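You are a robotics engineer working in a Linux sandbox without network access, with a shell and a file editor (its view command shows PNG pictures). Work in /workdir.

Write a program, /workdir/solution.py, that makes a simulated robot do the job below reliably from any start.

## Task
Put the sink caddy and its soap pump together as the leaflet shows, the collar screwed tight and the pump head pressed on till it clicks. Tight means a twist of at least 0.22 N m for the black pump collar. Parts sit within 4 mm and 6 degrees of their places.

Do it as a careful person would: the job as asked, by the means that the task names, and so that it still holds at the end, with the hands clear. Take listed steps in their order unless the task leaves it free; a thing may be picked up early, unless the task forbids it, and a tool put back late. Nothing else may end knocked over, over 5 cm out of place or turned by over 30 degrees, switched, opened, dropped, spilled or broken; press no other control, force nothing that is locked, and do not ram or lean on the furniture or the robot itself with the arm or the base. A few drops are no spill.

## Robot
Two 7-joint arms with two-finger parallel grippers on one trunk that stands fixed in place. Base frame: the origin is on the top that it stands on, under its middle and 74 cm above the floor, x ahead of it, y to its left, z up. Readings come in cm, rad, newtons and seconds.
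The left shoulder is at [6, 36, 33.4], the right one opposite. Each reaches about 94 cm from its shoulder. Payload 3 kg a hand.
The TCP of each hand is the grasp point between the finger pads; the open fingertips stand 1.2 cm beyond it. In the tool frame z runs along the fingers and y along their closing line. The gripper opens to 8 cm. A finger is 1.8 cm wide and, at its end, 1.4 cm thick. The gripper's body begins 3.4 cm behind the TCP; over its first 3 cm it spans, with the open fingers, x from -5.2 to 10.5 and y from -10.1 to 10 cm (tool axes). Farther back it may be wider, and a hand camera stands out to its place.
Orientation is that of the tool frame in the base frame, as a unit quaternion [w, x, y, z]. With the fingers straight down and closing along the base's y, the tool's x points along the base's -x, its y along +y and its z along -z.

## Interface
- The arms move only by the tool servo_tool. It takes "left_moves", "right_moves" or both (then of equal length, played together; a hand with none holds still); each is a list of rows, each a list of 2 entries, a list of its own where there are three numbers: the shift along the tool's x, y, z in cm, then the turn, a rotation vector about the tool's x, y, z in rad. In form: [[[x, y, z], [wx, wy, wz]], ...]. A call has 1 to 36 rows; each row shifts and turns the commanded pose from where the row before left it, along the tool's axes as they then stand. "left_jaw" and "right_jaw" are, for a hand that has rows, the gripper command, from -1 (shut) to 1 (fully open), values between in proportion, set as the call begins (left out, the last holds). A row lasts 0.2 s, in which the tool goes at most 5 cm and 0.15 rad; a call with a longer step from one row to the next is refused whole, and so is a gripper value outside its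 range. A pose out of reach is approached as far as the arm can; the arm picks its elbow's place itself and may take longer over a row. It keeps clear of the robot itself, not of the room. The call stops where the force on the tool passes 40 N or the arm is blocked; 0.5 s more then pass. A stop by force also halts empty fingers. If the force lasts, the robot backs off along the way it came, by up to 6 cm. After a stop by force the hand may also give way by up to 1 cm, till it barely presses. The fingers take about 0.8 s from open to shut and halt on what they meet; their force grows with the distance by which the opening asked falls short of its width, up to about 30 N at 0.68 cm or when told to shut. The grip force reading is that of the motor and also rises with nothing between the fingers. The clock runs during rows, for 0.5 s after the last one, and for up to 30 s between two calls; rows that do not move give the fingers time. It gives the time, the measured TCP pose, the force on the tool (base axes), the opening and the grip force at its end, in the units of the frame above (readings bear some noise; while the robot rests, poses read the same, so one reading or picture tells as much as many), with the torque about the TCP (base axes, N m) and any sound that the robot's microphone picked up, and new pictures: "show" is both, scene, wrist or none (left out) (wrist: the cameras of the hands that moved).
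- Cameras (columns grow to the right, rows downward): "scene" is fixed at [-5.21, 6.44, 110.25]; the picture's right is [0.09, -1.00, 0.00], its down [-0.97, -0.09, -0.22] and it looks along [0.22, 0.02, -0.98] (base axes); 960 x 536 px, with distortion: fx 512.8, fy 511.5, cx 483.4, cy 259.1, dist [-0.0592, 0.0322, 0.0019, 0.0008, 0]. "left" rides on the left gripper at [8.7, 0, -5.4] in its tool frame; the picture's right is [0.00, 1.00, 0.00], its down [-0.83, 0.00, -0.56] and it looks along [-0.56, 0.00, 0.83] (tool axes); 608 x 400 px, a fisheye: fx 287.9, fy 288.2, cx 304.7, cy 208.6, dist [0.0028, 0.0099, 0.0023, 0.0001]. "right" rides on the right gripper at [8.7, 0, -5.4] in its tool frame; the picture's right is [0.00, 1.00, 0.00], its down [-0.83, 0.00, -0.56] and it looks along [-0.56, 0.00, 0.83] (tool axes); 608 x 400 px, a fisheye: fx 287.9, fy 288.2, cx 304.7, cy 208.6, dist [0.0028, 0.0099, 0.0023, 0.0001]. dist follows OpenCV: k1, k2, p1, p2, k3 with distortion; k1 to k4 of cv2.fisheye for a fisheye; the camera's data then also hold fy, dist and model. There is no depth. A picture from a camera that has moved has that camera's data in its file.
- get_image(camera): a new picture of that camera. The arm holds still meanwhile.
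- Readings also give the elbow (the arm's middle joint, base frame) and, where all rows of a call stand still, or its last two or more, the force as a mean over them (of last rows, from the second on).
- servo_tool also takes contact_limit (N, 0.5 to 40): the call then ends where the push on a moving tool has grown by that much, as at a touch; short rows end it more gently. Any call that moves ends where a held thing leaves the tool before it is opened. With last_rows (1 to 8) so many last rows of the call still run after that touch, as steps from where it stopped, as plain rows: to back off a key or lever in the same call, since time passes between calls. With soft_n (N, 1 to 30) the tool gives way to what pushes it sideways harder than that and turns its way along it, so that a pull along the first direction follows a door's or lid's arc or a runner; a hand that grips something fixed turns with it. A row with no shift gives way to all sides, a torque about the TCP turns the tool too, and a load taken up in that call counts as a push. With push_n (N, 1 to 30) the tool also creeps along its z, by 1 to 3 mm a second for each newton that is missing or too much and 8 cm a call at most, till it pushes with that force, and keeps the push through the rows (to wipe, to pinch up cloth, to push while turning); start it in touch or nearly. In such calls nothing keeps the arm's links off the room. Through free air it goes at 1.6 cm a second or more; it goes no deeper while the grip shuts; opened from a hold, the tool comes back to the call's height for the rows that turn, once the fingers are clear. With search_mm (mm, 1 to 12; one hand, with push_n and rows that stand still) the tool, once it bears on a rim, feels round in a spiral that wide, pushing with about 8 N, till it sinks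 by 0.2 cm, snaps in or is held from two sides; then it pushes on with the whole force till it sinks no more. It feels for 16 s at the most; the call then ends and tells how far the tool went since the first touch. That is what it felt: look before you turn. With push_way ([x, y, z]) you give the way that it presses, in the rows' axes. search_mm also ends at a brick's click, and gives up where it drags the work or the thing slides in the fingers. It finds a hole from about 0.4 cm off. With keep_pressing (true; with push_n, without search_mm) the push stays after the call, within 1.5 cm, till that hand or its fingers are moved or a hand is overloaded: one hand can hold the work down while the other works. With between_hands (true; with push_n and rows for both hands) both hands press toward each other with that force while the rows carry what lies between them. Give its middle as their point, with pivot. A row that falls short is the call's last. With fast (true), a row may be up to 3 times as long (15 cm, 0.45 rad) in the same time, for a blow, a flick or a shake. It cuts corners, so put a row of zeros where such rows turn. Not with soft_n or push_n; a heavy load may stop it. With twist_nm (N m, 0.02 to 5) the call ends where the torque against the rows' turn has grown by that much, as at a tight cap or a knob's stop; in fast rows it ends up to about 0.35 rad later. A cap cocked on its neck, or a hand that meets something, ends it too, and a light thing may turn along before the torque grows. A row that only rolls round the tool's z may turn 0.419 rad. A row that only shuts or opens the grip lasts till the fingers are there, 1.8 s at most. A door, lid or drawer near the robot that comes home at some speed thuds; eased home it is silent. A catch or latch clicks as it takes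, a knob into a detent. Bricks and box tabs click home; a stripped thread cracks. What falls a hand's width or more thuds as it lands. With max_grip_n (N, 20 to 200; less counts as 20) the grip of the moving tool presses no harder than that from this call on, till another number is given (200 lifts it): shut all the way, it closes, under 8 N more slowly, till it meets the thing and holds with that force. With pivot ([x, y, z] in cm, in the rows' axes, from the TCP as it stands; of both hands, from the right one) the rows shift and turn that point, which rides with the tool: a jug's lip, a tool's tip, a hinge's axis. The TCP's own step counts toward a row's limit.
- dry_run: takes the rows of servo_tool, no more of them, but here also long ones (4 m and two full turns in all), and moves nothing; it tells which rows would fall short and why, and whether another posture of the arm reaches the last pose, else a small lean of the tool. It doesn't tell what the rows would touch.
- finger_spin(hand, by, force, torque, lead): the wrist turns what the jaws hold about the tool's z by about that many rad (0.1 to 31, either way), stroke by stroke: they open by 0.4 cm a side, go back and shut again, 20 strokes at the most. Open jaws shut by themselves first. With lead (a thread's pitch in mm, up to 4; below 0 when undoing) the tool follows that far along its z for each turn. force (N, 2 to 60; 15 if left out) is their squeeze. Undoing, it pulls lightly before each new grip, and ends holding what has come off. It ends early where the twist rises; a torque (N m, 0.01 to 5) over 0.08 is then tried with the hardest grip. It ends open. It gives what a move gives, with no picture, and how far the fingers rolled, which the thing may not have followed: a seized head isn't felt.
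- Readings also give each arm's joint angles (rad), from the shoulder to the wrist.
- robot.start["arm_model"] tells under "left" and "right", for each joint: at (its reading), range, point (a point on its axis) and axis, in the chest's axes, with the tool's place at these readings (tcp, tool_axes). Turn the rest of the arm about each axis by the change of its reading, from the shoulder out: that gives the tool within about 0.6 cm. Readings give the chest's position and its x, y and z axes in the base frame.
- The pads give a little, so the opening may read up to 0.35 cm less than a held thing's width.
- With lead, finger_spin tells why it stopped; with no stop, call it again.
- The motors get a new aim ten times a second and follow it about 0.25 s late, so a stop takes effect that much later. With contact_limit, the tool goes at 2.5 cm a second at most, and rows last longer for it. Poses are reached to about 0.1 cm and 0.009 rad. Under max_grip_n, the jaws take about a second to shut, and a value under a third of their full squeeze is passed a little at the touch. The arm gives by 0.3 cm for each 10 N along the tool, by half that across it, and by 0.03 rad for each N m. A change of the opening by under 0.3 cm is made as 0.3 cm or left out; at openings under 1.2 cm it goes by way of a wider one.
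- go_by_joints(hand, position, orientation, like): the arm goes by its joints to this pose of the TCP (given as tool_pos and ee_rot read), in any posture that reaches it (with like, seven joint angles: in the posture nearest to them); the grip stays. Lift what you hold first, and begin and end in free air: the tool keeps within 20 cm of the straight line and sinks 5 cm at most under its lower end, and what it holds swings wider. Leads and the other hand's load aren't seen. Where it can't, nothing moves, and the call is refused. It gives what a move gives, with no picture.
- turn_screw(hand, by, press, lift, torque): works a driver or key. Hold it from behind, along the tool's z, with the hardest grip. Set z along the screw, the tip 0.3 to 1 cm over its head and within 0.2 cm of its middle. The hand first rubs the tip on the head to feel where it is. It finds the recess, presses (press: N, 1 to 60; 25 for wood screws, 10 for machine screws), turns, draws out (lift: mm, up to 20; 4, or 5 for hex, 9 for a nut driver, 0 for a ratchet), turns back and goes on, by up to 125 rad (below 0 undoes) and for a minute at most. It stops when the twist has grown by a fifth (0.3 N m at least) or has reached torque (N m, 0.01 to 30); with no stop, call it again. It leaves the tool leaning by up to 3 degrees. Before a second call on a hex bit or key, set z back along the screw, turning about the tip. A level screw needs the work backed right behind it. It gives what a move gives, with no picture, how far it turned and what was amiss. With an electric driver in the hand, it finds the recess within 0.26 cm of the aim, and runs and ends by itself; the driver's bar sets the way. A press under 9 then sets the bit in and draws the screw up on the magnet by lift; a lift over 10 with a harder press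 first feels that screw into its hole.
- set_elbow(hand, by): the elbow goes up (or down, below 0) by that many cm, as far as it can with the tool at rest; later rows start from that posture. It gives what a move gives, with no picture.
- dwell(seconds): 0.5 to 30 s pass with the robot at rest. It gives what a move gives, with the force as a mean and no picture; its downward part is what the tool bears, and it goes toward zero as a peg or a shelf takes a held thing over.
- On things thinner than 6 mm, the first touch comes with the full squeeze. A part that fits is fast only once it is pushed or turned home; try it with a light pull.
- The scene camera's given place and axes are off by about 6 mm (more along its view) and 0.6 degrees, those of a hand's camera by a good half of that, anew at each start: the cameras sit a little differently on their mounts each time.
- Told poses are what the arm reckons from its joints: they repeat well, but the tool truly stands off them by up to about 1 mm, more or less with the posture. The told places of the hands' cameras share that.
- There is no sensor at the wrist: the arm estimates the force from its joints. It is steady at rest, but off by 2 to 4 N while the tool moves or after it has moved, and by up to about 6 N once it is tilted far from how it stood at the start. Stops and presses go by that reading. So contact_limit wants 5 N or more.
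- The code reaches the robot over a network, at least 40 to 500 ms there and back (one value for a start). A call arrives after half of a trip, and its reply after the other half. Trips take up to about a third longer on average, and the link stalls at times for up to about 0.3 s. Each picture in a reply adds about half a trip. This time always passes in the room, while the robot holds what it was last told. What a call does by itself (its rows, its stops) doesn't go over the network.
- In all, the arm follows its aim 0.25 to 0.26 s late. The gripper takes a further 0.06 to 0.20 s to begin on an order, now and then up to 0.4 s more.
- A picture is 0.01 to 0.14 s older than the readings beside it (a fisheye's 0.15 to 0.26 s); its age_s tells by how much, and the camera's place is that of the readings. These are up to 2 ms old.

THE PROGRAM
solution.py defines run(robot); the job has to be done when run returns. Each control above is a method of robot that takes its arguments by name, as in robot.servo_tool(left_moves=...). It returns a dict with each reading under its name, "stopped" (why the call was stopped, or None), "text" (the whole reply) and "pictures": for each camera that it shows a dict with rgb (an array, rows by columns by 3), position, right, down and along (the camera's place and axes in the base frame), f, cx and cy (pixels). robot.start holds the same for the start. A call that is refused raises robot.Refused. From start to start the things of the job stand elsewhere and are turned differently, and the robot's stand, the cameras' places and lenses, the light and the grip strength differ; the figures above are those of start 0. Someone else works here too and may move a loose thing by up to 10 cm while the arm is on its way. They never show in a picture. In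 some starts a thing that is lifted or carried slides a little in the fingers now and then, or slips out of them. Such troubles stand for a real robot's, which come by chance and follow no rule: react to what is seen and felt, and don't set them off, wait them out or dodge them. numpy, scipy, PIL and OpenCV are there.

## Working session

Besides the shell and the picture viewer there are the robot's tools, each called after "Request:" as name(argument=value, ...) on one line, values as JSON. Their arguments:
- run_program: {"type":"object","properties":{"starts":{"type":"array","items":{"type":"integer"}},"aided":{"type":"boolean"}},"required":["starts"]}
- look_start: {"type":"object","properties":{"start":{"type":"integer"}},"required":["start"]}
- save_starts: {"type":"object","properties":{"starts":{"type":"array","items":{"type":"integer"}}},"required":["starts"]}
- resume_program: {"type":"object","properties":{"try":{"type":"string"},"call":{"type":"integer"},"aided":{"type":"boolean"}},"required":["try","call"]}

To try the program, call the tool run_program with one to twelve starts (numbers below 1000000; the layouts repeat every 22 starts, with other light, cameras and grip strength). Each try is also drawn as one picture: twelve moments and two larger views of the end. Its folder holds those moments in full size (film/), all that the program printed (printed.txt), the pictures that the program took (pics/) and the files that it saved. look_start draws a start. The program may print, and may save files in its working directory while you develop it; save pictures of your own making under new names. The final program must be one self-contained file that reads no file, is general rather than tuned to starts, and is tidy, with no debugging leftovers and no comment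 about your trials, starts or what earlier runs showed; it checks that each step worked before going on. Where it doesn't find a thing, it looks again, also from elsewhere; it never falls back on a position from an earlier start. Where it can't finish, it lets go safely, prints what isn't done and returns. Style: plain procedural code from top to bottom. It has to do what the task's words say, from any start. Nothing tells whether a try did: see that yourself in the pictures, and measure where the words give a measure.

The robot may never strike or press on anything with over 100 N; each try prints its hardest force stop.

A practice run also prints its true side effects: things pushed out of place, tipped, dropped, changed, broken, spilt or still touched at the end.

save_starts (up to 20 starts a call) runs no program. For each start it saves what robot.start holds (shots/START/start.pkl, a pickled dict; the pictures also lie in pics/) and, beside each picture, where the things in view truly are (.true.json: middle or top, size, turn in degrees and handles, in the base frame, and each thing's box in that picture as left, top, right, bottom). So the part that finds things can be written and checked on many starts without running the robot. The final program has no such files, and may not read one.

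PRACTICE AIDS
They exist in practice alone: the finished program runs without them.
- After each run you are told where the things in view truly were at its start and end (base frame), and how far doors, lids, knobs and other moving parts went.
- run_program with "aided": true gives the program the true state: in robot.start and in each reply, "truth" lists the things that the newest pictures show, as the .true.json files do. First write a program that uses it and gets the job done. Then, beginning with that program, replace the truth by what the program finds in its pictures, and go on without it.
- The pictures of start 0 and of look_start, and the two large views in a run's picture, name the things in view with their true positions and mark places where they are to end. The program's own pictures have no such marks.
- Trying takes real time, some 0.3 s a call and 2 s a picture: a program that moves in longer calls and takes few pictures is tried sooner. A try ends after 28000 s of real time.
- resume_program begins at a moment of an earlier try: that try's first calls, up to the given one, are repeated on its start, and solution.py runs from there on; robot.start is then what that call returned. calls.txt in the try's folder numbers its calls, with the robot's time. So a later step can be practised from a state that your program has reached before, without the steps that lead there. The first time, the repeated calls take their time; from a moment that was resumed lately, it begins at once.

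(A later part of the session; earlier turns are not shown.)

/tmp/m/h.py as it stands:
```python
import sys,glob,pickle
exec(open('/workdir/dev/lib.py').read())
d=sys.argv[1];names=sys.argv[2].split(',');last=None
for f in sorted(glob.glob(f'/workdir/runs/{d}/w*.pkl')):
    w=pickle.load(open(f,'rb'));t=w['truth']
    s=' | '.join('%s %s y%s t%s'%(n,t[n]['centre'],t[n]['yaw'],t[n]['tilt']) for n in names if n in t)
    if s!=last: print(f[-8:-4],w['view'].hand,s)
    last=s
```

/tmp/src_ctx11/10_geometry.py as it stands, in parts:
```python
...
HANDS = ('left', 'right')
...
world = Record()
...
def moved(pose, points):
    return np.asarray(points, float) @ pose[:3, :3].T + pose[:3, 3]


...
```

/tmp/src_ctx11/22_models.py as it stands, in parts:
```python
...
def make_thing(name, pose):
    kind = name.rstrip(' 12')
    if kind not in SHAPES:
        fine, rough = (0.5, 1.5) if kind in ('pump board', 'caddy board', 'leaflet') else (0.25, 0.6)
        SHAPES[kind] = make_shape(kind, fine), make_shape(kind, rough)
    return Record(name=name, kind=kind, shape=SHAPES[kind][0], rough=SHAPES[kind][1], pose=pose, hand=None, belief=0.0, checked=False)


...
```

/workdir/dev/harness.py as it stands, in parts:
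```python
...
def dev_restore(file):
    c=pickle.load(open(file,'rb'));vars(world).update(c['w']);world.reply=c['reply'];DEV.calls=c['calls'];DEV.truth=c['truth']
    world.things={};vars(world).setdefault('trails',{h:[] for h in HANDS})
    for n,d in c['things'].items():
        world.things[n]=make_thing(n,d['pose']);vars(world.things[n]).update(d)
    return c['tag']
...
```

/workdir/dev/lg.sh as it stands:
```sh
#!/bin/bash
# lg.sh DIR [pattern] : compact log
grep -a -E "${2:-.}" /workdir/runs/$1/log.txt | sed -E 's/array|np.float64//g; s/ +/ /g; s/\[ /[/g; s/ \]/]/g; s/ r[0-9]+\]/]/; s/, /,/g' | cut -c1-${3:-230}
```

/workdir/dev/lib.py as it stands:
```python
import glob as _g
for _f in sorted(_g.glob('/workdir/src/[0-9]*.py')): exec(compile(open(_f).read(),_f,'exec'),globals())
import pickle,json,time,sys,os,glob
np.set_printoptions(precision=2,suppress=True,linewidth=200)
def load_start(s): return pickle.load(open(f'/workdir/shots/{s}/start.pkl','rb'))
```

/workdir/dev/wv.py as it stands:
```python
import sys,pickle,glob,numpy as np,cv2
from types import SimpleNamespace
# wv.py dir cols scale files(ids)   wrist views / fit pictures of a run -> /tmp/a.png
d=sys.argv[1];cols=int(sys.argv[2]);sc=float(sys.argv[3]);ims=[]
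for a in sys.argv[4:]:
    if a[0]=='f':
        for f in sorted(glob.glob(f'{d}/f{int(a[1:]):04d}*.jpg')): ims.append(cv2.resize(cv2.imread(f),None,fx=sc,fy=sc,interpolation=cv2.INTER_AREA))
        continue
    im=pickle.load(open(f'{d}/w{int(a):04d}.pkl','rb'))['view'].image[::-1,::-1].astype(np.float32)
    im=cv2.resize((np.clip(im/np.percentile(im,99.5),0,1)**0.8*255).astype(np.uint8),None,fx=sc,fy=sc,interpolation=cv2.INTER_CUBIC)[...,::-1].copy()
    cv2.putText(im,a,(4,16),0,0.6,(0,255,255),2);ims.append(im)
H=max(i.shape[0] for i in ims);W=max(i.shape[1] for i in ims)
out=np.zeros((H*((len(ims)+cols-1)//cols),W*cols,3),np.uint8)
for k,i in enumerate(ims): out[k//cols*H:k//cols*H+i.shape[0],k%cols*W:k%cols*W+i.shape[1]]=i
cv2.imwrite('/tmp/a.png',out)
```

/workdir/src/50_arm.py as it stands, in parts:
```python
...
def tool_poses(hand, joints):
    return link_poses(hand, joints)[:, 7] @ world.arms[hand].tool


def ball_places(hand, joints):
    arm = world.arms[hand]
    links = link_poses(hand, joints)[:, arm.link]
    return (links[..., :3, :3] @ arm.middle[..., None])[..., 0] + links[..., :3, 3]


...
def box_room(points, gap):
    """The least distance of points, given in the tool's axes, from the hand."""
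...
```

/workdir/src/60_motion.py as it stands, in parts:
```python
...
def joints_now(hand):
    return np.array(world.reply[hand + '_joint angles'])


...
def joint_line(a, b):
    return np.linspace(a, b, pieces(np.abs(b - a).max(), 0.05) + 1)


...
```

```bash
cd /workdir; cat src/70_plan.py; cat /tmp/m/c.py
```

```text
# ---------------------------------------------------------------- choosing grips

# For each kind: the turns about its axis that look alike, and its grips, the better ones first (bearing, width between
# the pads, the point between them). With its spare grips a thing can only be moved to where it is easier to take.
HOLDS = {
    'bottle': (4, [(0, 5.6, Z * z) for z in (8.2, 6.5, 5.0)]),
    'barrel': (24, [(0, 2.18, Z * z) for z in (11.68, 11.9)]),
    'ball': (24, [(0, 1.4, Z * 0.85)]),
    'spring': (24, [(0, 1.45, Z * z) for z in (2.05, 1.75)]),
    'plunger': (24, [(0, 0.9, Z * z) for z in (3.7, 3.1)]),
    'collar': (24, [(0, 3.75, Z * z) for z in (2.05, 1.6)]),
    'head': (1, [(side + swing, 2.6, Z * 1.3) for swing in (0, 20, -20, 38, -38) for side in (0, 180)]),
    'post': (2, [(bearing, 1.4, Z * z) for z in (9.8, 11.2, 6.5) for bearing in (90, 0)]),
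    'rail': (24, [(0, 1.75, Z * 19.45)]),
    'cup': (24, [(0, 5.6, Z * 3.4)]),
    'grid': (2, [(90, 5.6, (0, y, 1.2)) for y in (0, 1.8, -1.8, 3.2, -3.2)]),
    'brush': (24, [(0, 3.34, Z * 6.4)]),
    'stone': (2, [(90, 3.8, (0, y, 1.6)) for y in (0, 1.6, -1.6)])}
SPARE_GRIPS = {
    'bottle': [(0, 5.6, Z * 2.5), (0, 2.95, Z * 11)],
    'barrel': [(0, 2.18, Z * 8.5), (0, 0.73, Z * 5)],
    'plunger': [(0, 1.44, Z * 0.5)],
    'head': [(side, 6.25, (-1.81, 0, 1.45)) for side in (90, 270)] + [(side, 0.7, (x, 0, 1.72)) for x in (-2.7, -3.6) for side in (0, 180)],
    'post': [(bearing, 1.4, Z * 3) for bearing in (90, 0)],
    'rail': [(0, 0.98, Z * z) for z in (11, 7, 15)],
    'cup': [(0, 5.6, Z * 2)],
    'grid': [(90, 5.6, (0, y, 1.55)) for y in (0, 1.8, -1.8, 3.4, -3.4)],
    'brush': [(0, 4.66, Z * 3.3)],
    'stone': [(0, 6.2, (x, 0, 1.6)) for x in (0, 0.9, -0.9)] + [(90, 3.8, (0, 0, 1.3))]}
BACK_OFF = 7.0
DRAG_LIFT = 1.3


def alike(thing):
    """The turns after which the thing looks the same."""
    count, middle = HOLDS[thing.kind][0], thing.shape.middle
    turns = [turn(Z * 2 * np.pi * k / count) for k in range(count)]
    tips = {'ball': np.arange(-45, 46, 15) * DEG, 'spring': (0, np.pi), 'stone': (0, np.pi)}.get(thing.kind, (0,))
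    return np.array([one @ turn_about(middle, Y * tip) for tip in tips for one in turns])


def grips(thing, tight, spare):
    """Ways to hold the thing: the tool's pose in its axes, the width between the pads and a cost.

    For tight places the fingers open less, and the angles are drawn afresh from between the usual ones."""
    count, usual = HOLDS[thing.kind]
    found = []
    for rank, (bearing, width, point) in enumerate(usual + SPARE_GRIPS.get(thing.kind, []) * spare):
        free = count > 4 or (thing.kind == 'head' and width > 2)
        for pitch in (0, 0, 0)[:1 + 2 * tight] if thing.kind == 'ball' else range(-105, 106, 15):
            for across, deep in ((0, 0.5), (0, 0.85), (0.55, 0.85), (-0.55, 0.85)):
                swing, tip = world.random.uniform(-7.5, 7.5, 2) * tight
                pose = shift(point) @ fingers_down((bearing + swing * free) * DEG, (pitch + tip) * DEG) @ shift(-across, 0, -deep)
                if box_room(moved(inverse(pose), thing.shape.cloud), width + 0.25) > 0:
                    found.append(Record(pose=pose, width=width, open=min(8, width + (0.8 if tight else 1.6)),
                                        cost=min(0.4, 1.6 / len(usual)) * rank + 1.2 * (deep - 0.5) + abs(across)))
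    return found


def lean_cost(tools):
    """Upright hands are the easiest to place."""
    return 1.1 * angle_between(tools[..., :3, 2], -Z) ** 2


def best_chain(hand, chains, costs, tree, most=16):
    """Of these chains of tool poses, the one that costs least with its arm's posture: number, joints and cost."""
    order = np.argsort(costs)[:np.isfinite(costs).sum()][:most]
    if len(order) == 0:
        return Record(cost=np.inf)
    routes, extra = postures(hand, chains[order], tree, world.arms[OTHER[hand]].rest)
    extra += costs[order] + shun(hand, chains[order, 0])
    return Record(number=order[extra.argmin()], joints=routes[extra.argmin()], cost=extra.min(), chain=chains[order[extra.argmin()]])


def shun(hand, tools):
    """A cost for poses like those at which this hand has met trouble."""
    cost = np.zeros(len(tools))
    for other, tool in world.troubles:
        apart = np.linalg.norm(tools[:, :3, 3] - tool[:3, 3], axis=1) / 8 + np.linalg.norm(turn_of(tools @ inverse(tool)), axis=1) / 0.6
        cost += 4 * np.exp(-apart ** 2) * (other == hand)
    return cost


def chain_costs(chains, gap, scene):
    """What it costs the hand to pass these chains of poses; the second of each is the tightest."""
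    costs = lean_cost(chains[:, 1])
    for k in (1, 0, *range(2, chains.shape[1])):
        free = np.flatnonzero(np.isfinite(costs))
        if len(free):
            costs[free[hand_room(chains[free, k], gap, scene.all) < (0.07 if k == 1 else 0.3)]] = np.inf
    for k in np.flatnonzero(np.isfinite(costs)):
        costs[k] += 2.5 * np.exp(-box_room(moved(inverse(chains[k, 1]), scene.others.data), gap) / 0.6)
    return costs


def make_scene(skip, close=()):
    return Record(all=obstacles(skip), others=obstacles([*skip, *close], BOARD_TOP + 0.1))


def pick_options(thing, grip, scene):
    tools = thing.pose @ alike(thing) @ grip.pose
    lift = shift(Z * (7.5 if thing.kind == 'barrel' else 5))
    chains = np.stack([tools @ shift(-Z * BACK_OFF), tools, lift @ tools, tools @ shift(-Z * 2.5)], axis=1)
    return chains, chain_costs(chains, grip.open, scene)


def place_options(thing, grip, seat, scene):
    """The chains of tool poses that set the thing into the seat; it is let go early where the fingers need it."""
    poses = seat.pose @ alike(thing)
    for early in np.arange(0, seat.early + 0.01, 0.2):
        tools = shift(-seat.way * early) @ poses @ grip.pose
        chains = np.stack([shift(-seat.way * (seat.depth + 3)) @ poses @ grip.pose, tools, tools @ shift(-Z * BACK_OFF), tools @ shift(-Z * 2.5)], axis=1)
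        costs = chain_costs(chains, min(8, grip.width + 1.0), scene) + 2 * early + 1.2 * (tools[:, :3, 0] @ Y) ** 2
        for k in np.flatnonzero(np.isfinite(costs)):
            costs[k] += np.inf if box_room(moved(inverse(tools[k]), scene.all.data), grip.width) < 0.03 else 0
        if np.isfinite(costs).any():
            break
    return chains, costs


def make_seat(pose, depth, on=(), way=-Z, early=0.0):
    """Where a thing is to go: it comes along way, and is depth cm from its pose when it enters the things it is set on."""
    return Record(pose=pose, depth=depth, on=on, way=np.asarray(way, float), early=early)


def plan_move(thing, seat, hands, tries=3, spare=False, tight=False):
    """The best hand and grip to take the thing to the seat (None: there is none); the first hand is preferred."""
    there, here = make_scene([thing.name], seat.on), make_scene([thing.name])
    turns, options = alike(thing), []
    for grip in grips(thing, tight, spare):
        least = lean_cost(thing.pose @ turns @ grip.pose).min() + lean_cost(seat.pose @ turns @ grip.pose).min()
        options.append((grip.cost + least, len(options), grip))
    best, patience = None, 8
    for least, _, grip in sorted(options):
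        if best and (1.5 * least + 1.2 > best.cost or patience <= 0) or least > 8:
            break
        pick_chains, pick_costs = pick_options(thing, grip, here)
        if not np.isfinite(pick_costs.min()):
            continue
        place_chains, place_costs = place_options(thing, grip, seat, there)
        for rank, hand in enumerate(hands):
            cost = grip.cost + 2.0 * rank
            if not cost + pick_costs.min() + place_costs.min() + 0.7 < (best.cost if best else np.inf):
                continue
            jinxed = np.maximum(shun(hand, pick_chains[:, 0]), shun(hand, pick_chains[:, 1])) > 6
            pick = best_chain(hand, pick_chains, np.where(jinxed, np.inf, pick_costs), here.all)
            place = best_chain(hand, place_chains, place_costs, there.all) if np.isfinite(pick.cost) else pick
            cost += pick.cost + place.cost
            patience -= bool(best)
            if cost < (best.cost if best else np.inf):
                best = Record(hand=hand, grip=grip, cost=cost, pick=pick, turn=turns[pick.number], place=place)
    return best if best or tries == 1 else plan_move(thing, seat, hands, tries - 1, spare, True)


def plan_touch(chains, gap, name, costs=0.0):
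    """The best hand, and the best of these chains of poses, to work on the named thing with the jaws open by gap (None: there is none)."""
    chains = np.concatenate([chains[:, :1] @ shift(-Z * 6), chains], axis=1)
    costs = costs + chain_costs(chains, gap, make_scene([name]))
    ways = [variant(best_chain(hand, chains, costs, obstacles(), 48), hand=hand, gap=gap) for hand in HANDS]
    best = min(ways, key=lambda way: way.cost + 0.03 * np.linalg.norm((tool_now(way.hand) - chains[0, 0])[:3, 3]))
    return best if np.isfinite(best.cost) else None


def reachable_grips(thing):
    """All the grips, by their opening, that leave room for the hand where the thing is."""
    tree, holds = obstacles([thing.name]), {}
    for grip, one in product([grip for tight in (False, True, True) for grip in grips(thing, tight, True)], alike(thing)):
        if hand_room([thing.pose @ one @ grip.pose], grip.open, tree)[0] > 0.07:
            holds.setdefault(grip.open, []).append(Record(grip=grip, turn=one))
    return holds


def plan_drag(thing, holds, moves):
    """The best of these grips to draw the thing along by the moves (None: there is none)."""
    moves = [shift(Z * up) @ moves[k] for up, k in ((0, 0), (DRAG_LIFT, 1), (DRAG_LIFT, 6), (DRAG_LIFT, 11), (0.3, 16))]
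    plans = []
    for gap, some in holds.items():
        chains = np.array([moves @ (thing.pose @ hold.turn @ hold.grip.pose) for hold in some])
        chains = np.concatenate([chains, chains[:, -1:] @ shift(-Z * BACK_OFF)], axis=1)
        way = plan_touch(chains, gap, thing.name, np.array([hold.grip.cost for hold in some]))
        if way:
            plans.append(variant(some[way.number], hand=way.hand, pick=way, cost=way.cost + 0.8 * (gap < some[way.number].grip.width + 1)))
    return min(plans, key=lambda plan: plan.cost, default=None)


def plan_push(thing, goal, way, far, heights, gap, off):
    """How the foremost finger goes by far along the way and so pushes the thing to the goal.

    Its tip is at one of these heights, and by off to the left of the thing's middle."""
    points, side = moved(goal, thing.shape.cloud), np.cross(Z, way)
    middle = moved(goal, thing.shape.weight) + side * off
    strip = points[(np.abs((points - middle) @ side) < 0.45) & (points[:, 2] < min(points[:, 2].max() - 0.2, max(heights) + 1.2))]
    back = middle + way * ((points - middle) @ way).min()
    leans = [turn(Z * about * DEG)[:3, 0] * lean * DEG for about in range(0, 360, 45) for lean in ((10,) if gap else (10, 20, 27, 35, 45))]
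    chains, costs = [], []
    for lean, yaw, height, aside in product([Z * 0] + leans, (90, 270) if gap else (0, 90, 180, 270), heights, (0, 0.7, -0.7)):
        tool = turn(Z * np.arctan2(way[1], way[0])) @ turn(lean) @ fingers_down(yaw * DEG)
        across = np.sign(tool[:3, 1] @ way) * (gap / 2 + np.array([0, 1.45])) if gap else (-1.45, 1.45)
        corners = moved(tool, [[x, y, 1.2] for x in (-0.95, 0.95) for y in across])
        tool = shift((back - corners.mean(axis=0)) * [1, 1, 0] + Z * (height - corners[:, 2].min()) + side * aside - way * 3) @ tool
        if foot_room(tool[None])[0] < -3 or moved(tool, box_corners(*hand_boxes(gap)))[:, 2].min() < 0:
            continue
        for _ in range(6):
            tool = shift(way * min(4, box_room(moved(inverse(tool), points), gap))) @ tool
        if box_room(moved(inverse(tool), points), gap) > -0.05 and box_room(moved(inverse(tool), strip), gap) < 0.25:
            chains.append([shift(-way * far * part) @ tool for part in (1, 0.5, 0)])
            facing = np.abs(way @ tool[:3, :2]).max()
            costs.append(1.5 * abs(aside) + height - heights[0] + 4 * np.arccos(min(1, facing)))
    return plan_touch(np.array(chains), gap, thing.name, np.array(costs)) if chains else None
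__name__='x'
exec(open('/workdir/dev/plans.py').read())
class Done(Exception): pass
def pick(thing,plan): raise Done('pick %s %s cost %.1f w %.1f open %.1f grip %s %s'%(thing.name,plan.hand,plan.cost,plan.grip.width,plan.grip.open,plan.grip.pose[:3,3].round(1),plan.grip.pose[:3,2].round(1)))
def push(thing,goal,way,far,*height,off=0.0):
    p=min(filter(None, (plan_push(thing, goal, way, far, height, gap, off) for gap in (0, 8))), key=lambda plan: plan.cost, default=None)
    if p:
        print('    shove',thing.name,p.hand,p.gap,round(float(p.cost),1),way.round(1),round(far,1),p.chain[1][:3,2].round(1),p.chain[1][:3,0].round(1));thing.pose=settle(thing,goal)
    return bool(p)
def note(*a):
    if a[0]=='drag': print('    ',a[0],a[1],a[2].round(0),a[3],round(float(a[4]),1),a[5].round(1),a[6].round(1));NOTE[:]=[a]
    if a[0]=='aside': print('    ',a[0],a[1],a[2].round(0),a[3].round(1));NOTE[:]=[a]
NOTE=[]
def try_ease(n,label):
    for rep in range(3):
        t0=time.time();T[n].checked=True
        try: ease(T[n]);r='shoved'
        except (Done,Trouble) as e: r='%s'%e
        print(k,label,n,np.round(middle_of(T[n])[:2]),r,'%.0fs'%(time.time()-t0),flush=True)
        for t in T.values(): t.belief=1
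        if r.startswith('pick') and NOTE[0][0]=='drag': T[n].pose=NOTE[0][7];print('     then',round(float((plan_ahead(T[n]) or Record(cost=99)).cost),1))
        elif r.startswith('pick'):
            m=NOTE[0][1];T[m].pose=next(s.pose for s in spare_seats(T[m]) if np.allclose(s.pose[:3,3],NOTE[0][2]))
        if r.startswith('there') or plan_ahead(T[n]): return
for k in map(int,sys.argv[1:]):
    T=layout(k)
    if T is None: continue
    for t in T.values(): t.belief=1
    for n in ORDER[1:]:
        if not hasattr(T[n],'missing') and (np.abs(moved(inverse(T['base'].pose), middle_of(T[n])))[:2] - [D['Bx'], D['By']]).max()<9 and not plan_ahead(T[n]): try_ease(n,'AHEAD')
    for n in ORDER:
        if not hasattr(T[n],'missing'):
            t0=time.time();p=plan_move(T[n],seat_of(n),setting_hands(n));dt=time.time()-t0
            if p is None: try_ease(n,'NONE %.0fs'%dt)
            elif p.cost>11 or dt>10: print(k,n,np.round(middle_of(T[n])[:2]),p.hand,round(float(p.cost),1),round(p.grip.open-p.grip.width,1),'%.0fs'%dt,flush=True)
        T[n].pose=place_of(n);world.built.append(n)
```

```bash
cd /workdir; for s in 132 135 136 137 139 140 143; do echo == $s; dev/lg.sh 026_start$s "TROUBLE|aside|drag|MOVED|None$|STOP|LEANT|no glance|SOUND" 210 | grep -v "finger_spin\|snap"; done
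```

```text
== 132
[191 t328] STOP servo_tool stopped in row 2 (right hand): it sank and bears again,or is held from two sides; the com [38.62 35.25 26.47] [33.3 15.78 14.87] [0]
[214 t463] plan head None
[229 t505] plan head None
[229 t505] drag head [9.4 -3.42 0.81] left 9.14 [-1.17 0.36 0.68 2.9 2.23 -0.14 1.64] [-1.04 0.49 0.82 2.7 2.32 -0.28 1.79] [[-0.32 0.95 -0. 26.05]
[316 t715] STOP servo_tool stopped in row 2 (right hand): it sank and bears again,or is held from two sides; the com [43.41 28.88 16.26] [38.11 10.35 10.7] [0]
[469 t992] STOP servo_tool stopped in row 2 (right hand): it sank and bears again,or is held from two sides; the com [39.28 12.44 15.94] [32.18 -3.09 4.92] [0]
[474 t1003] plan stone None
[487 t1035] plan stone None
[487 t1035] drag stone [5. 8.66 0.02] right 2.76 [1.05 0.28 -0.09 2.92 0.74 0.76 -0.08] [1.06 0.36 -0.1 2.66 0.65 0.91 0.07] [[-0.27 -0.96 0. 14.26]
[525 t1119] TROUBLE stone the stone cannot be set in as it is held 
[527 t1121] aside stone [18.09 5.8 0.1] [0. 0. 1.]
== 135
[65 t153] no glance: the right camera finds no place to look from
[65 t153] no glance: the right camera finds no place to look from
[344 t867] no glance: the left camera finds no place to look from
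[344 t867] no glance: the left camera finds no place to look from
[344 t867] no glance: the left camera finds no place to look from
[455 t1126] TROUBLE stone the stone is not where it was 
[481 t1183] STOP servo_tool stopped in row 6 (left hand): the held thing left the tool; the commanded pose is now the [8.12 -19.05 7.48] [42.78 -36. 38.85] [0]
[481 t1185] TROUBLE stone the left hand did not arrive (stopped in row 6 (left hand): the held thing left the tool; the commanded pose is now the measured one) 
[532 t1302] TROUBLE stone no free way for the right arm 
== 136
[51 t142] aside plunger [11.76 12.54 0.88] [0.71 0.7 -0.08]
[62 t179] MOVED plunger [35.7,30.1,0.6] [35.7,30.1,5.6] 95
[64 t181] MOVED plunger [35.7,30.1,5.6] [17.4,15.9,17.4] 65
[65 t186] MOVED plunger [17.4,15.9,17.4] [13.2,14.0,3.7] 94
[68 t192] MOVED plunger [13.2,14.0,3.7] [13.2,14.0,0.7] 94
[160 t403] TROUBLE spring the spring cannot be set in as it is held 
[162 t407] aside spring [15.04 3.75 0.05] [0. 0. 1.]
[302 t859] plan head None
[317 t913] plan head None
[317 t913] drag head [5. 8.66 -0.04] left 4.55 [-1.02 0.25 0.07 2.99 -0.78 0.67 0.12] [-1.04 0.32 0.09 2.73 -0.65 0.82 -0.05] [[-0.99 0.15 0. 15.95]
[563 t1487] plan stone None
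[575 t1536] plan stone None
[575 t1536] drag stone [9.4 3.42 0.01] right 9.31 [0.98 0.3 0.22 2.86 -2.31 0.02 -2.35] [1.18 0.35 -0.26 2.71 -2.22 -0.17 -2.68] [[-0.91 -0.42 0. 15.25]
[575 t1536] TROUBLE stone no free way for the right arm 
[577 t1569] plan stone None
[577 t1569] drag stone [16.92 6.16 0.81] right 7.54 [0.6 0.37 0.51 2.87 -2.35 0.06 0.73] [1.07 0.48 -0.29 2.48 -2.32 -0.36 0.45] [[0.91 0.42 0. 22.77]
== 137
[126 t263] TROUBLE ball it is not clear how the ball is held 
[353 t768] STOP servo_tool stopped in row 2 (right hand): it sank and bears again,or is held from two sides; the com [42.53 16.57 20.04] [37.96 -0.5 10.63] [0]
[477 t1034] plan grid None
[477 t1034] TROUBLE grid there is no way to grip the grid 
== 139
[121 t211] TROUBLE spring the spring cannot be set in as it is held 
[330 t650] STOP servo_tool stopped in row 2 (right hand): it sank and bears again,or is held from two sides; the com [42.55 7.74 20.03] [38.01 -10.87 10.62] [0]
== 140
[58 t127] aside ball [20.02 10.79 0.08] [0. 0. 1.]
[68 t154] MOVED ball [33.4,26.4,0.7] [33.3,26.4,5.7] 112
[70 t155] MOVED ball [33.3,26.4,5.7] [28.4,18.8,8.8] 111
[71 t158] MOVED ball [28.4,18.8,8.8] [20.0,10.8,3.8] 112
[74 t161] MOVED ball [20.1,10.8,3.8] [20.1,10.8,0.7] 112
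[230 t431] STOP go_by_joints stopped (right hand): the held thing left the tool; the commanded pose is now the measured [42.82 36.01 38.87] [26.29 35.38 11.14] [0.69 0.25 0.42 2.07 -0.72 0.63 -1.78]
[230 t433] TROUBLE collar the right arm was stopped (stopped (right hand): the held thing left the tool; the commanded pose is now the measured one) 
[275 t522] MOVED plunger [32.7,20.7,14.4] [33.2,20.9,14.5] 1
[276 t539] MOVED plunger [33.2,20.9,14.5] [32.6,20.6,14.4] 2
[298 t659] plan head None
[312 t700] plan head None
[312 t700] drag head [5. 8.66 0.03] left 5.64 [-0.61 0.24 0.02 2.95 -0.3 0.73 0.03] [-0.66 0.33 -0.04 2.7 -0.34 0.89 -0.07] [[0.3 0.95 0. 21.56]
[415 t891] STOP servo_tool stopped in row 2 (right hand): it sank and bears again,or is held from two sides; the com [43.84 17.63 11.95] [37.82 -0.59 10.82] [0]
[544 t1133] STOP servo_tool stopped in row 2 (right hand): it sank and bears again,or is held from two sides; the com [42.44 12.28 11.13] [32.1 1.86 5.19] [0]
== 143
[53 t114] MOVED leaflet [58.3,20.8,13.3] [58.5,20.1,13.3] 0
[138 t279] STOP go_by_joints stopped (left hand): the held thing left the tool; the commanded pose is now the measured [39.03 46.53 10.06] [42.79 -35.98 38.83] [-0.34 -0.81 0.86 2.96 0.68 1.2 -3.28]
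[138 t280] TROUBLE spring the left arm was stopped (stopped (left hand): the held thing left the tool; the commanded pose is now the measured one) 
[164 t336] TROUBLE spring the spring cannot be set in as it is held 
[166 t339] aside spring [14.99 15.78 0.05] [0. 0. 1.]
[233 t481] TROUBLE plunger the plunger cannot be set in as it is held 
[235 t483] aside plunger [12.99 13.78 0.1] [0. 0. 1.]
[335 t775] plan head None
[348 t822] plan head None
[348 t822] drag head [16.91 6.16 -0.01] left 4.14 [-0.55 0.22 -0.06 2.98 0.55 0.74 -0.06] [-0.51 0.41 -0.03 2.49 0.49 1. 0.15] [[-0.44 0.9 0. 35.4]
[597 t1336] STOP servo_tool stopped in row 2 (right hand): it sank and bears again,or is held from two sides; the com [31.2 -13.38 19.23] [27.16 6.99 4.98] [0]
```

```bash
cd /workdir; dev/lg.sh 026_start143 . 230 | sed -n '1,60p' | grep -v "^\[[0-9]* t[0-9]*\] try" | tail -32; OPENBLAS_NUM_THREADS=1 python /tmp/m/h.py 026_start143 leaflet; sed -n '40,54p' runs/026_start143/calls.txt | paste - - -
```

```text
[30 t45] watch right 5.17 [36.59 -8.76 23.89] [0.73 -0.28 -0. 2.64 0. 0.78 0.2]
[32 t47] watch right 5.15 [22.42 -4.63 23.93] [1.15 -0.37 0.03 2.69 -0.24 0.99 -0.77]
[34 t50] watch right 5.35 [28.65 7.34 18.93] [1.09 0.05 -0. 2.42 0. 0.67 -0.48]
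[36 t53] watch right 5.48 [26.46 14.48 20.16] [1.12 0.22 0.01 2.13 0.29 0.93 0.93]
[38 t57] watch right 6.13 [27.13 16.04 20.16] [1.19 0.19 -0.05 2.22 0.41 0.68 1.62]
[41 t64] search base 0.52 [29.14 15.6 1.15] 0.26 TRUE base=[29.0,15.8,1.2] y-90.0 t0
[41 t64] search pump board 0.52 [32.11 44.79 2.46] 0.17 TRUE pump board=[31.8,44.8,2.5] y-90.0 t0
[41 t64] search caddy board 0.34 [33.12 -13.89 1.43] 0.23 TRUE caddy board=[32.7,-13.8,1.4] y-89.0 t0
[41 t64] plates ('pump board',([31.81,44.8 ,2.42]),(0.71),'pump board=[31.8,44.8,2.5] y-90.0 t0') ('caddy board',([32.65,-13.82,1.45]),(0.71),'caddy board=[32.7,-13.8,1.4] y-89.0 t0') ('base',([28.88,15.78,1.16]),(0.8),'base=[29.0
[41 t64] leaflet True [58.76 20.7 13.22] ((0.7224802346410222),(2726.617062354653)) leaflet=[58.3,20.8,13.3] y-89.0 t0
[41 t64] perch barrel 0.77 [40.36 37.65 6.64] 4
[41 t64] search barrel 0.77 [40.36 37.65 6.64] 0.62 TRUE barrel=[40.3,37.6,6.7] y-90.0 t0
[41 t64] perch post 1 0.91 [42.08 -7.49 7.48] 4
[41 t64] perch post 1 0.88 [42.21 -13.87 7.48] 4
[41 t64] search post 1 0.91 [42.08 -7.49 7.48] 0.3 TRUE post 1=[42.1,-7.4,7.5] y1.0 t0
[41 t64] perch post 2 0.88 [42.21 -13.87 7.48] 4
[41 t64] search post 2 0.88 [42.21 -13.87 7.48] 0.28 TRUE post 2=[42.2,-13.8,7.5] y1.0 t0
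[41 t64] perch rail 0.6 [31.28 -21.97 2.77] 4
[41 t64] perch rail 0.13 [31.19 -21.97 2.76] 4
[41 t64] search rail 0.6 [31.28 -21.97 2.77] 90.06 TRUE rail=[31.3,-21.9,2.7] y-89.0 t90
[41 t64] search cup 0.77 [30.38 -6.14 2.86] 0.04 TRUE cup=[30.4,-6.0,2.9] y129.0 t0
[41 t64] search grid 0.7 [7.45 -18.29 0.76] 0.09 TRUE grid=[7.5,-18.2,0.7] y87.0 t0
[41 t64] search brush 0.56 [32.02 -15.14 4.38] 0.02 TRUE brush=[32.0,-15.1,4.5] y120.0 t0
[41 t64] search stone 0.55 [19.11 -9.02 2.1] 0.03 TRUE stone=[19.1,-8.9,2.1] y135.0 t0
[41 t64] search collar 0.85 [22.42 59.51 1.39] 0.03 TRUE collar=[22.4,59.4,1.4] y66.0 t0
[41 t64] search spring 0.68 [38.28 49.52 1.83] 0.0 TRUE spring=[38.2,49.4,1.9] y-51.0 t0
[41 t64] search plunger 0.58 [44.43 38.84 2.94] 0.02 TRUE plunger=[44.4,38.8,3.0] y-1.0 t0
[41 t64] search bottle 0.85 [43.91 47.64 6.59] 0.04 TRUE bottle=[43.9,47.6,6.6] y-9.0 t0
[41 t64] search head 0.53 [19.27 41.81 1.97] 0.05 TRUE head=[19.3,41.7,2.0] y154.0 t0
[41 t64] search ball 0.52 [28.71 36.32 1.48] 0.02 TRUE ball=[28.5,36.3,1.5] y-61.0 t0
[41 t64] === MARK free
[41 t64] === MARK bottle
0004 None leaflet [58.3, 20.8, 13.3] y-89.0 t0
0056 left leaflet [58.5, 20.1, 13.3] y-90.0 t0
40 60.6 s get_image	41 64.1 s go_by_joints	42 97.8 s go_by_joints
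43 98.9 s servo_tool	44 99.0 s get_image	45 101.7 s servo_tool
46 101.9 s get_image	47 104.4 s servo_tool	48 106.2 s servo_tool
49 107.8 s servo_tool	50 108.0 s get_image	51 112.2 s go_by_joints
52 114.0 s go_by_joints	53 115.6 s go_by_joints	54 117.3 s go_by_joints
```

```bash
cd /workdir; dev/lg.sh 026_start143 . 250 | sed -n '61,72p'; cat > /tmp/m/k2.py <<'EOF'
exec(open('/workdir/dev/lib.py').read())
exec(open('/workdir/dev/harness.py').read())
d='/workdir/runs/026_start143/'
cks=sorted(glob.glob(d+'ck*'))
dev_restore(cks[0]);n={h:len(world.trails[h]) for h in HANDS};now={h:joints_now(h) for h in HANDS}
head=world.things['leaflet'];tree=cKDTree(moved(head.pose,head.shape.cloud));print(tree.mins,tree.maxes,len(tree.data))
dev_restore(cks[1])
for h in HANDS:
    T=world.trails[h][max(0,n[h]-2):]
    arm=world.arms[h]
    print(h)
    for a,b in zip(T,T[1:]):
        line=joint_line(a,b)
        B=ball_places(h,line);dist=tree.query(B)[0]-arm.radius
        i,j=np.unravel_index(dist.argmin(),dist.shape)
        tools=tool_poses(h,line)
        hr=min(box_room((tree.data-t[:3,3])@t[:3,:3],8) for t in tools)
        print(a,'->',tools[-1][:3,3],'ball %.1f link %d at %d/%d'%(dist.min(),arm.link[j],i,len(line)),B[i,j],'hand %.1f'%hr)
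EOF
OPENBLAS_NUM_THREADS=1 python /tmp/m/k2.py; grep -n "leaflet" src/22_models.py src/75_stock.py src/40_see.py
```

```text
[41 t64] plan bottle ('left',(6.7),([-0.13,0. ,8.68]),([0.26,0. ,-0.97]),([-0.37,-0.04,-0.03,2.6 ,0.32,0.75,-2.39]))
[44 t99] confirm bottle [44. 47.52 6.58] s0.76 lean[-0.24 -0.73] 0.73 0.85 [0. 0.76 0.66] TRUE bottle=[43.9,47.6,6.6] y-9.0 t0
[46 t102] confirm bottle [44.01 47.53 6.64] s0.77 lean[-0.23 -0.78] 0.76 0.85 [0. 0.78 0.68] TRUE bottle=[43.9,47.6,6.6] y-9.0 t0
[48 t106] gripped bottle 5.58 5.6 [0.3 -1.1 -0.1]
[50 t108] in hand bottle 0.8 ((0.8),([0.1 ,0.06,-0.01]),-1) ((0.37),([-0.16,0.05,-0.15]),5)
[51 t112] REFUSED go_by_joints it found no way there; nothing moved left [-0.18 -0.22 -0.37 2.52 -1.18 0.01 -0.94] [0.27 -0.04 -0.23 2.79 -2.56 -0.45 1.09]
[51 t112] REFUSED go_by_joints it found no way there; nothing moved left [-0.18 -0.22 -0.37 2.52 -1.18 0.01 -0.94] [0.05 -0.13 -0.3 2.66 -1.87 -0.22 0.07]
[53 t114] MOVED leaflet [58.3,20.8,13.3] [58.5,20.1,13.3] 0
[53 t116] REFUSED go_by_joints it found no way there; nothing moved left [0.02 -0.14 -0.28 2.68 -1.82 -0.21 0.02] [0.27 -0.04 -0.23 2.79 -2.56 -0.45 1.09]
[56 t119] in hand bottle 0.69 ((0.69),([0.11,0.1 ,-0.05]),1) ((0.49),([0.01,0.09,-0.01]),3)
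[56 t119] base [29.01 15.67 1.16] 0.02 0.34 0.8 936.3 base=[29.0,15.8,1.2] y-90.0 t0
[58 t122] watch right 6.65 [42.57 12.94 17.25] [0.79 0.49 0.11 1.78 0.11 1.09 -2.57]
[48.69 -0.43 -0.12] [68.82 41.84 26.56] 8180
left
[ 0.77 -0.21  0.02  2.53  0.09  1.08  0.61] -> [31.26  0.75 19.35] ball 23.8 link 7 at 8/10 [31.64  5.53 20.85] hand 4.0
[ 0.81 -0.11  0.15  2.6   0.02  0.65  0.93] -> [42.78 36.04 38.81] ball 19.6 link 7 at 12/26 [43.29 20.3  30.03] hand 4.0
[ 0.01 -0.6  -0.01  2.5  -0.    1.24 -0.29] -> [43.89 47.62 14.51] ball 8.2 link 7 at 41/43 [51.31 48.02 21.35] hand 4.0
[-0.25 -0.03 -0.1   2.65  0.35  0.67 -2.36] -> [55.33 56.5  34.79] ball 8.2 link 7 at 0/32 [51.04 48.16 20.83] hand 4.0
[-0.18 -0.22 -0.37  2.52 -1.18  0.01 -0.94] -> [55.33 56.5  34.79] ball 18.2 link 7 at 0/2 [57.66 55.75 38.1 ] hand 4.0
[-0.18 -0.22 -0.37  2.52 -1.18  0.01 -0.94] -> [55.33 56.5  34.79] ball 18.2 link 7 at 0/2 [57.66 55.75 38.1 ] hand 4.0
[-0.18 -0.22 -0.37  2.52 -1.18  0.01 -0.94] -> [54.22 44.06 28.53] ball 9.9 link 7 at 12/13 [56.54 43.71 31.92] hand 4.0
[-0.11 -0.17 -0.3   2.58 -1.57 -0.11 -0.39] -> [48.1  33.41 22.26] ball 9.7 link 7 at 2/10 [55.62 41.27 30.4 ] hand 4.0
[ 0.02 -0.14 -0.28  2.68 -1.82 -0.21  0.02] -> [48.1  33.41 22.26] ball 10.6 link 7 at 0/2 [50.88 33.53 25.3 ] hand 4.0
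[ 0.02 -0.14 -0.28  2.68 -1.82 -0.21  0.02] -> [38.3  26.66 17.27] ball 10.6 link 7 at 0/12 [50.88 33.53 25.3 ] hand 4.0
right
[1.09 0.22 0.04 2.13 0.28 0.93 0.95] -> [27.16 16.06 20.24] ball 24.2 link 7 at 14/15 [33.31 19.8  26.51] hand 4.0
[1.14 0.18 0.   2.22 0.39 0.68 1.63] -> [ 42.82 -36.02  38.85] ball 19.7 link 7 at 17/40 [44.86 -0.98 31.9 ] hand 4.0
src/22_models.py:70:    if name == 'leaflet':
src/22_models.py:99:        fine, rough = (0.5, 1.5) if kind in ('pump board', 'caddy board', 'leaflet') else (0.25, 0.6)
src/75_stock.py:135:    leaflet, spot = make_thing('leaflet', np.eye(4)), world.origin + X * 30
src/75_stock.py:137:    prepare(leaflet, chosen)
src/75_stock.py:138:    if match_at(leaflet, chosen, rest_poses(leaflet, spot), square(14, 0.5)) > 0.3:
src/75_stock.py:139:        things['leaflet'] = leaflet
src/75_stock.py:140:    note('leaflet', 'leaflet' in things, middle_of(leaflet), edge_support(leaflet, chosen), tr('leaflet'))  # DEV
src/40_see.py:5:FURNITURE = ('base', *BOARDS, 'leaflet')
```

```bash
cd /workdir; sed -n 66,80p src/22_models.py; cat >> /tmp/m/k2.py <<'EOF'
w=pickle.load(open(d+'w0050.pkl','rb'));b=make_thing('bottle',w['things']['bottle']['pose']);print(b.pose)
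T=world.trails['left'][n['left']:]
for a,bb in zip(T,T[1:]):
    line=joint_line(a,bb);tools=tool_poses('left',line)
    ds=[tree.query(moved(t@b.pose,b.shape.cloud))[0].min() for t in tools]
    i=int(np.argmin(ds));print(a,bb,'%.1f'%min(ds),i,len(ds),tools[i][:3,3],tools[i][:3,2])
EOF
OPENBLAS_NUM_THREADS=1 python /tmp/m/k2.py | tail -14; python dev/wv.py runs/026_start143 2 1 50 56
```

```text
                               for x, y, r, z in ((d.ax, d.ay, d.ar, 5), (d.ax1, d.ay1, d.ar1, d.az1), (d.ax2, d.ay2, d.ar2, d.az2), (d.ax3, d.ay3, d.ar3, d.az3))])
    if name == 'caddy board':
        return joined(plate, block(d.tx, d.ty, BOARD_TOP, 2.8, 'blue', step, shift(d.tcx, d.tcy, 0)),
                      *[block(d.vx, d.vy, BOARD_TOP, d.vz, 'blue', step, shift(x, d.vcy, 0)) for x in (d.vx1, d.vx2)])
    if name == 'leaflet':
        sides = [skin([[[0, y, 0], [19.2, y, 0]], [[19.1, y, 26], [19.2, y, 26]]], 'pale', step, False) for y in (-20.5, 20.5)]
        sheet = joined(block(0.2, 21, 0, 32.7, 'pale', step, turn(Y * 0.63)))
        return variant(sheet, cloud=joined(sheet, *sides).cloud)


def pipe(path, radius, colour, step):
    """A round bar along a path in the x-z plane, closed at its end."""
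    angle = (np.arange(16 if step < 0.35 else 8) + 0.5)[:, None] * np.pi / (8 if step < 0.35 else 4)
    rings = [point + radius * (np.cos(angle) * Y + np.sin(angle) * np.cross(way, Y))
             for point, way in zip(np.array(path), unit(np.gradient(path, axis=0)))]
[1.09 0.22 0.04 2.13 0.28 0.93 0.95] -> [27.16 16.06 20.24] ball 24.2 link 7 at 14/15 [33.31 19.8  26.51] hand 4.0
[1.14 0.18 0.   2.22 0.39 0.68 1.63] -> [ 42.82 -36.02  38.85] ball 19.7 link 7 at 17/40 [44.86 -0.98 31.9 ] hand 4.0
[[-0.97  0.   -0.26  2.1 ]
 [ 0.    1.    0.    0.  ]
 [ 0.26  0.   -0.97  8.39]
 [ 0.    0.    0.    1.  ]]
[ 0.01 -0.6  -0.01  2.5  -0.    1.24 -0.29] [-0.25 -0.03 -0.1   2.65  0.35  0.67 -2.36] 6.3 40 43 [44.37 46.94 15.67] [-0.03 -0.24 -0.97]
[-0.25 -0.03 -0.1   2.65  0.35  0.67 -2.36] [-0.18 -0.22 -0.37  2.52 -1.18  0.01 -0.94] 6.4 0 32 [43.89 47.62 14.51] [-0.03 -0.24 -0.97]
[-0.18 -0.22 -0.37  2.52 -1.18  0.01 -0.94] [-0.18 -0.22 -0.37  2.52 -1.18  0.01 -0.94] 17.3 0 2 [55.33 56.5  34.79] [ 0.65  0.34 -0.68]
[-0.18 -0.22 -0.37  2.52 -1.18  0.01 -0.94] [-0.18 -0.22 -0.37  2.52 -1.18  0.01 -0.94] 17.3 0 2 [55.33 56.5  34.79] [ 0.65  0.34 -0.68]
[-0.18 -0.22 -0.37  2.52 -1.18  0.01 -0.94] [-0.11 -0.17 -0.3   2.58 -1.57 -0.11 -0.39] 4.0 12 13 [54.22 44.06 28.53] [ 0.66  0.12 -0.74]
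[-0.11 -0.17 -0.3   2.58 -1.57 -0.11 -0.39] [ 0.02 -0.14 -0.28  2.68 -1.82 -0.21  0.02] 2.9 2 10 [53.22 41.5  27.05] [ 0.65  0.07 -0.76]
[ 0.02 -0.14 -0.28  2.68 -1.82 -0.21  0.02] [ 0.02 -0.14 -0.28  2.68 -1.82 -0.21  0.02] 4.4 0 2 [48.1  33.41 22.26] [ 0.55 -0.1  -0.83]
[ 0.02 -0.14 -0.28  2.68 -1.82 -0.21  0.02] [ 0.11 -0.1  -0.22  2.74 -2.19 -0.33  0.56] 4.4 0 12 [48.1  33.41 22.26] [ 0.55 -0.1  -0.83]
```

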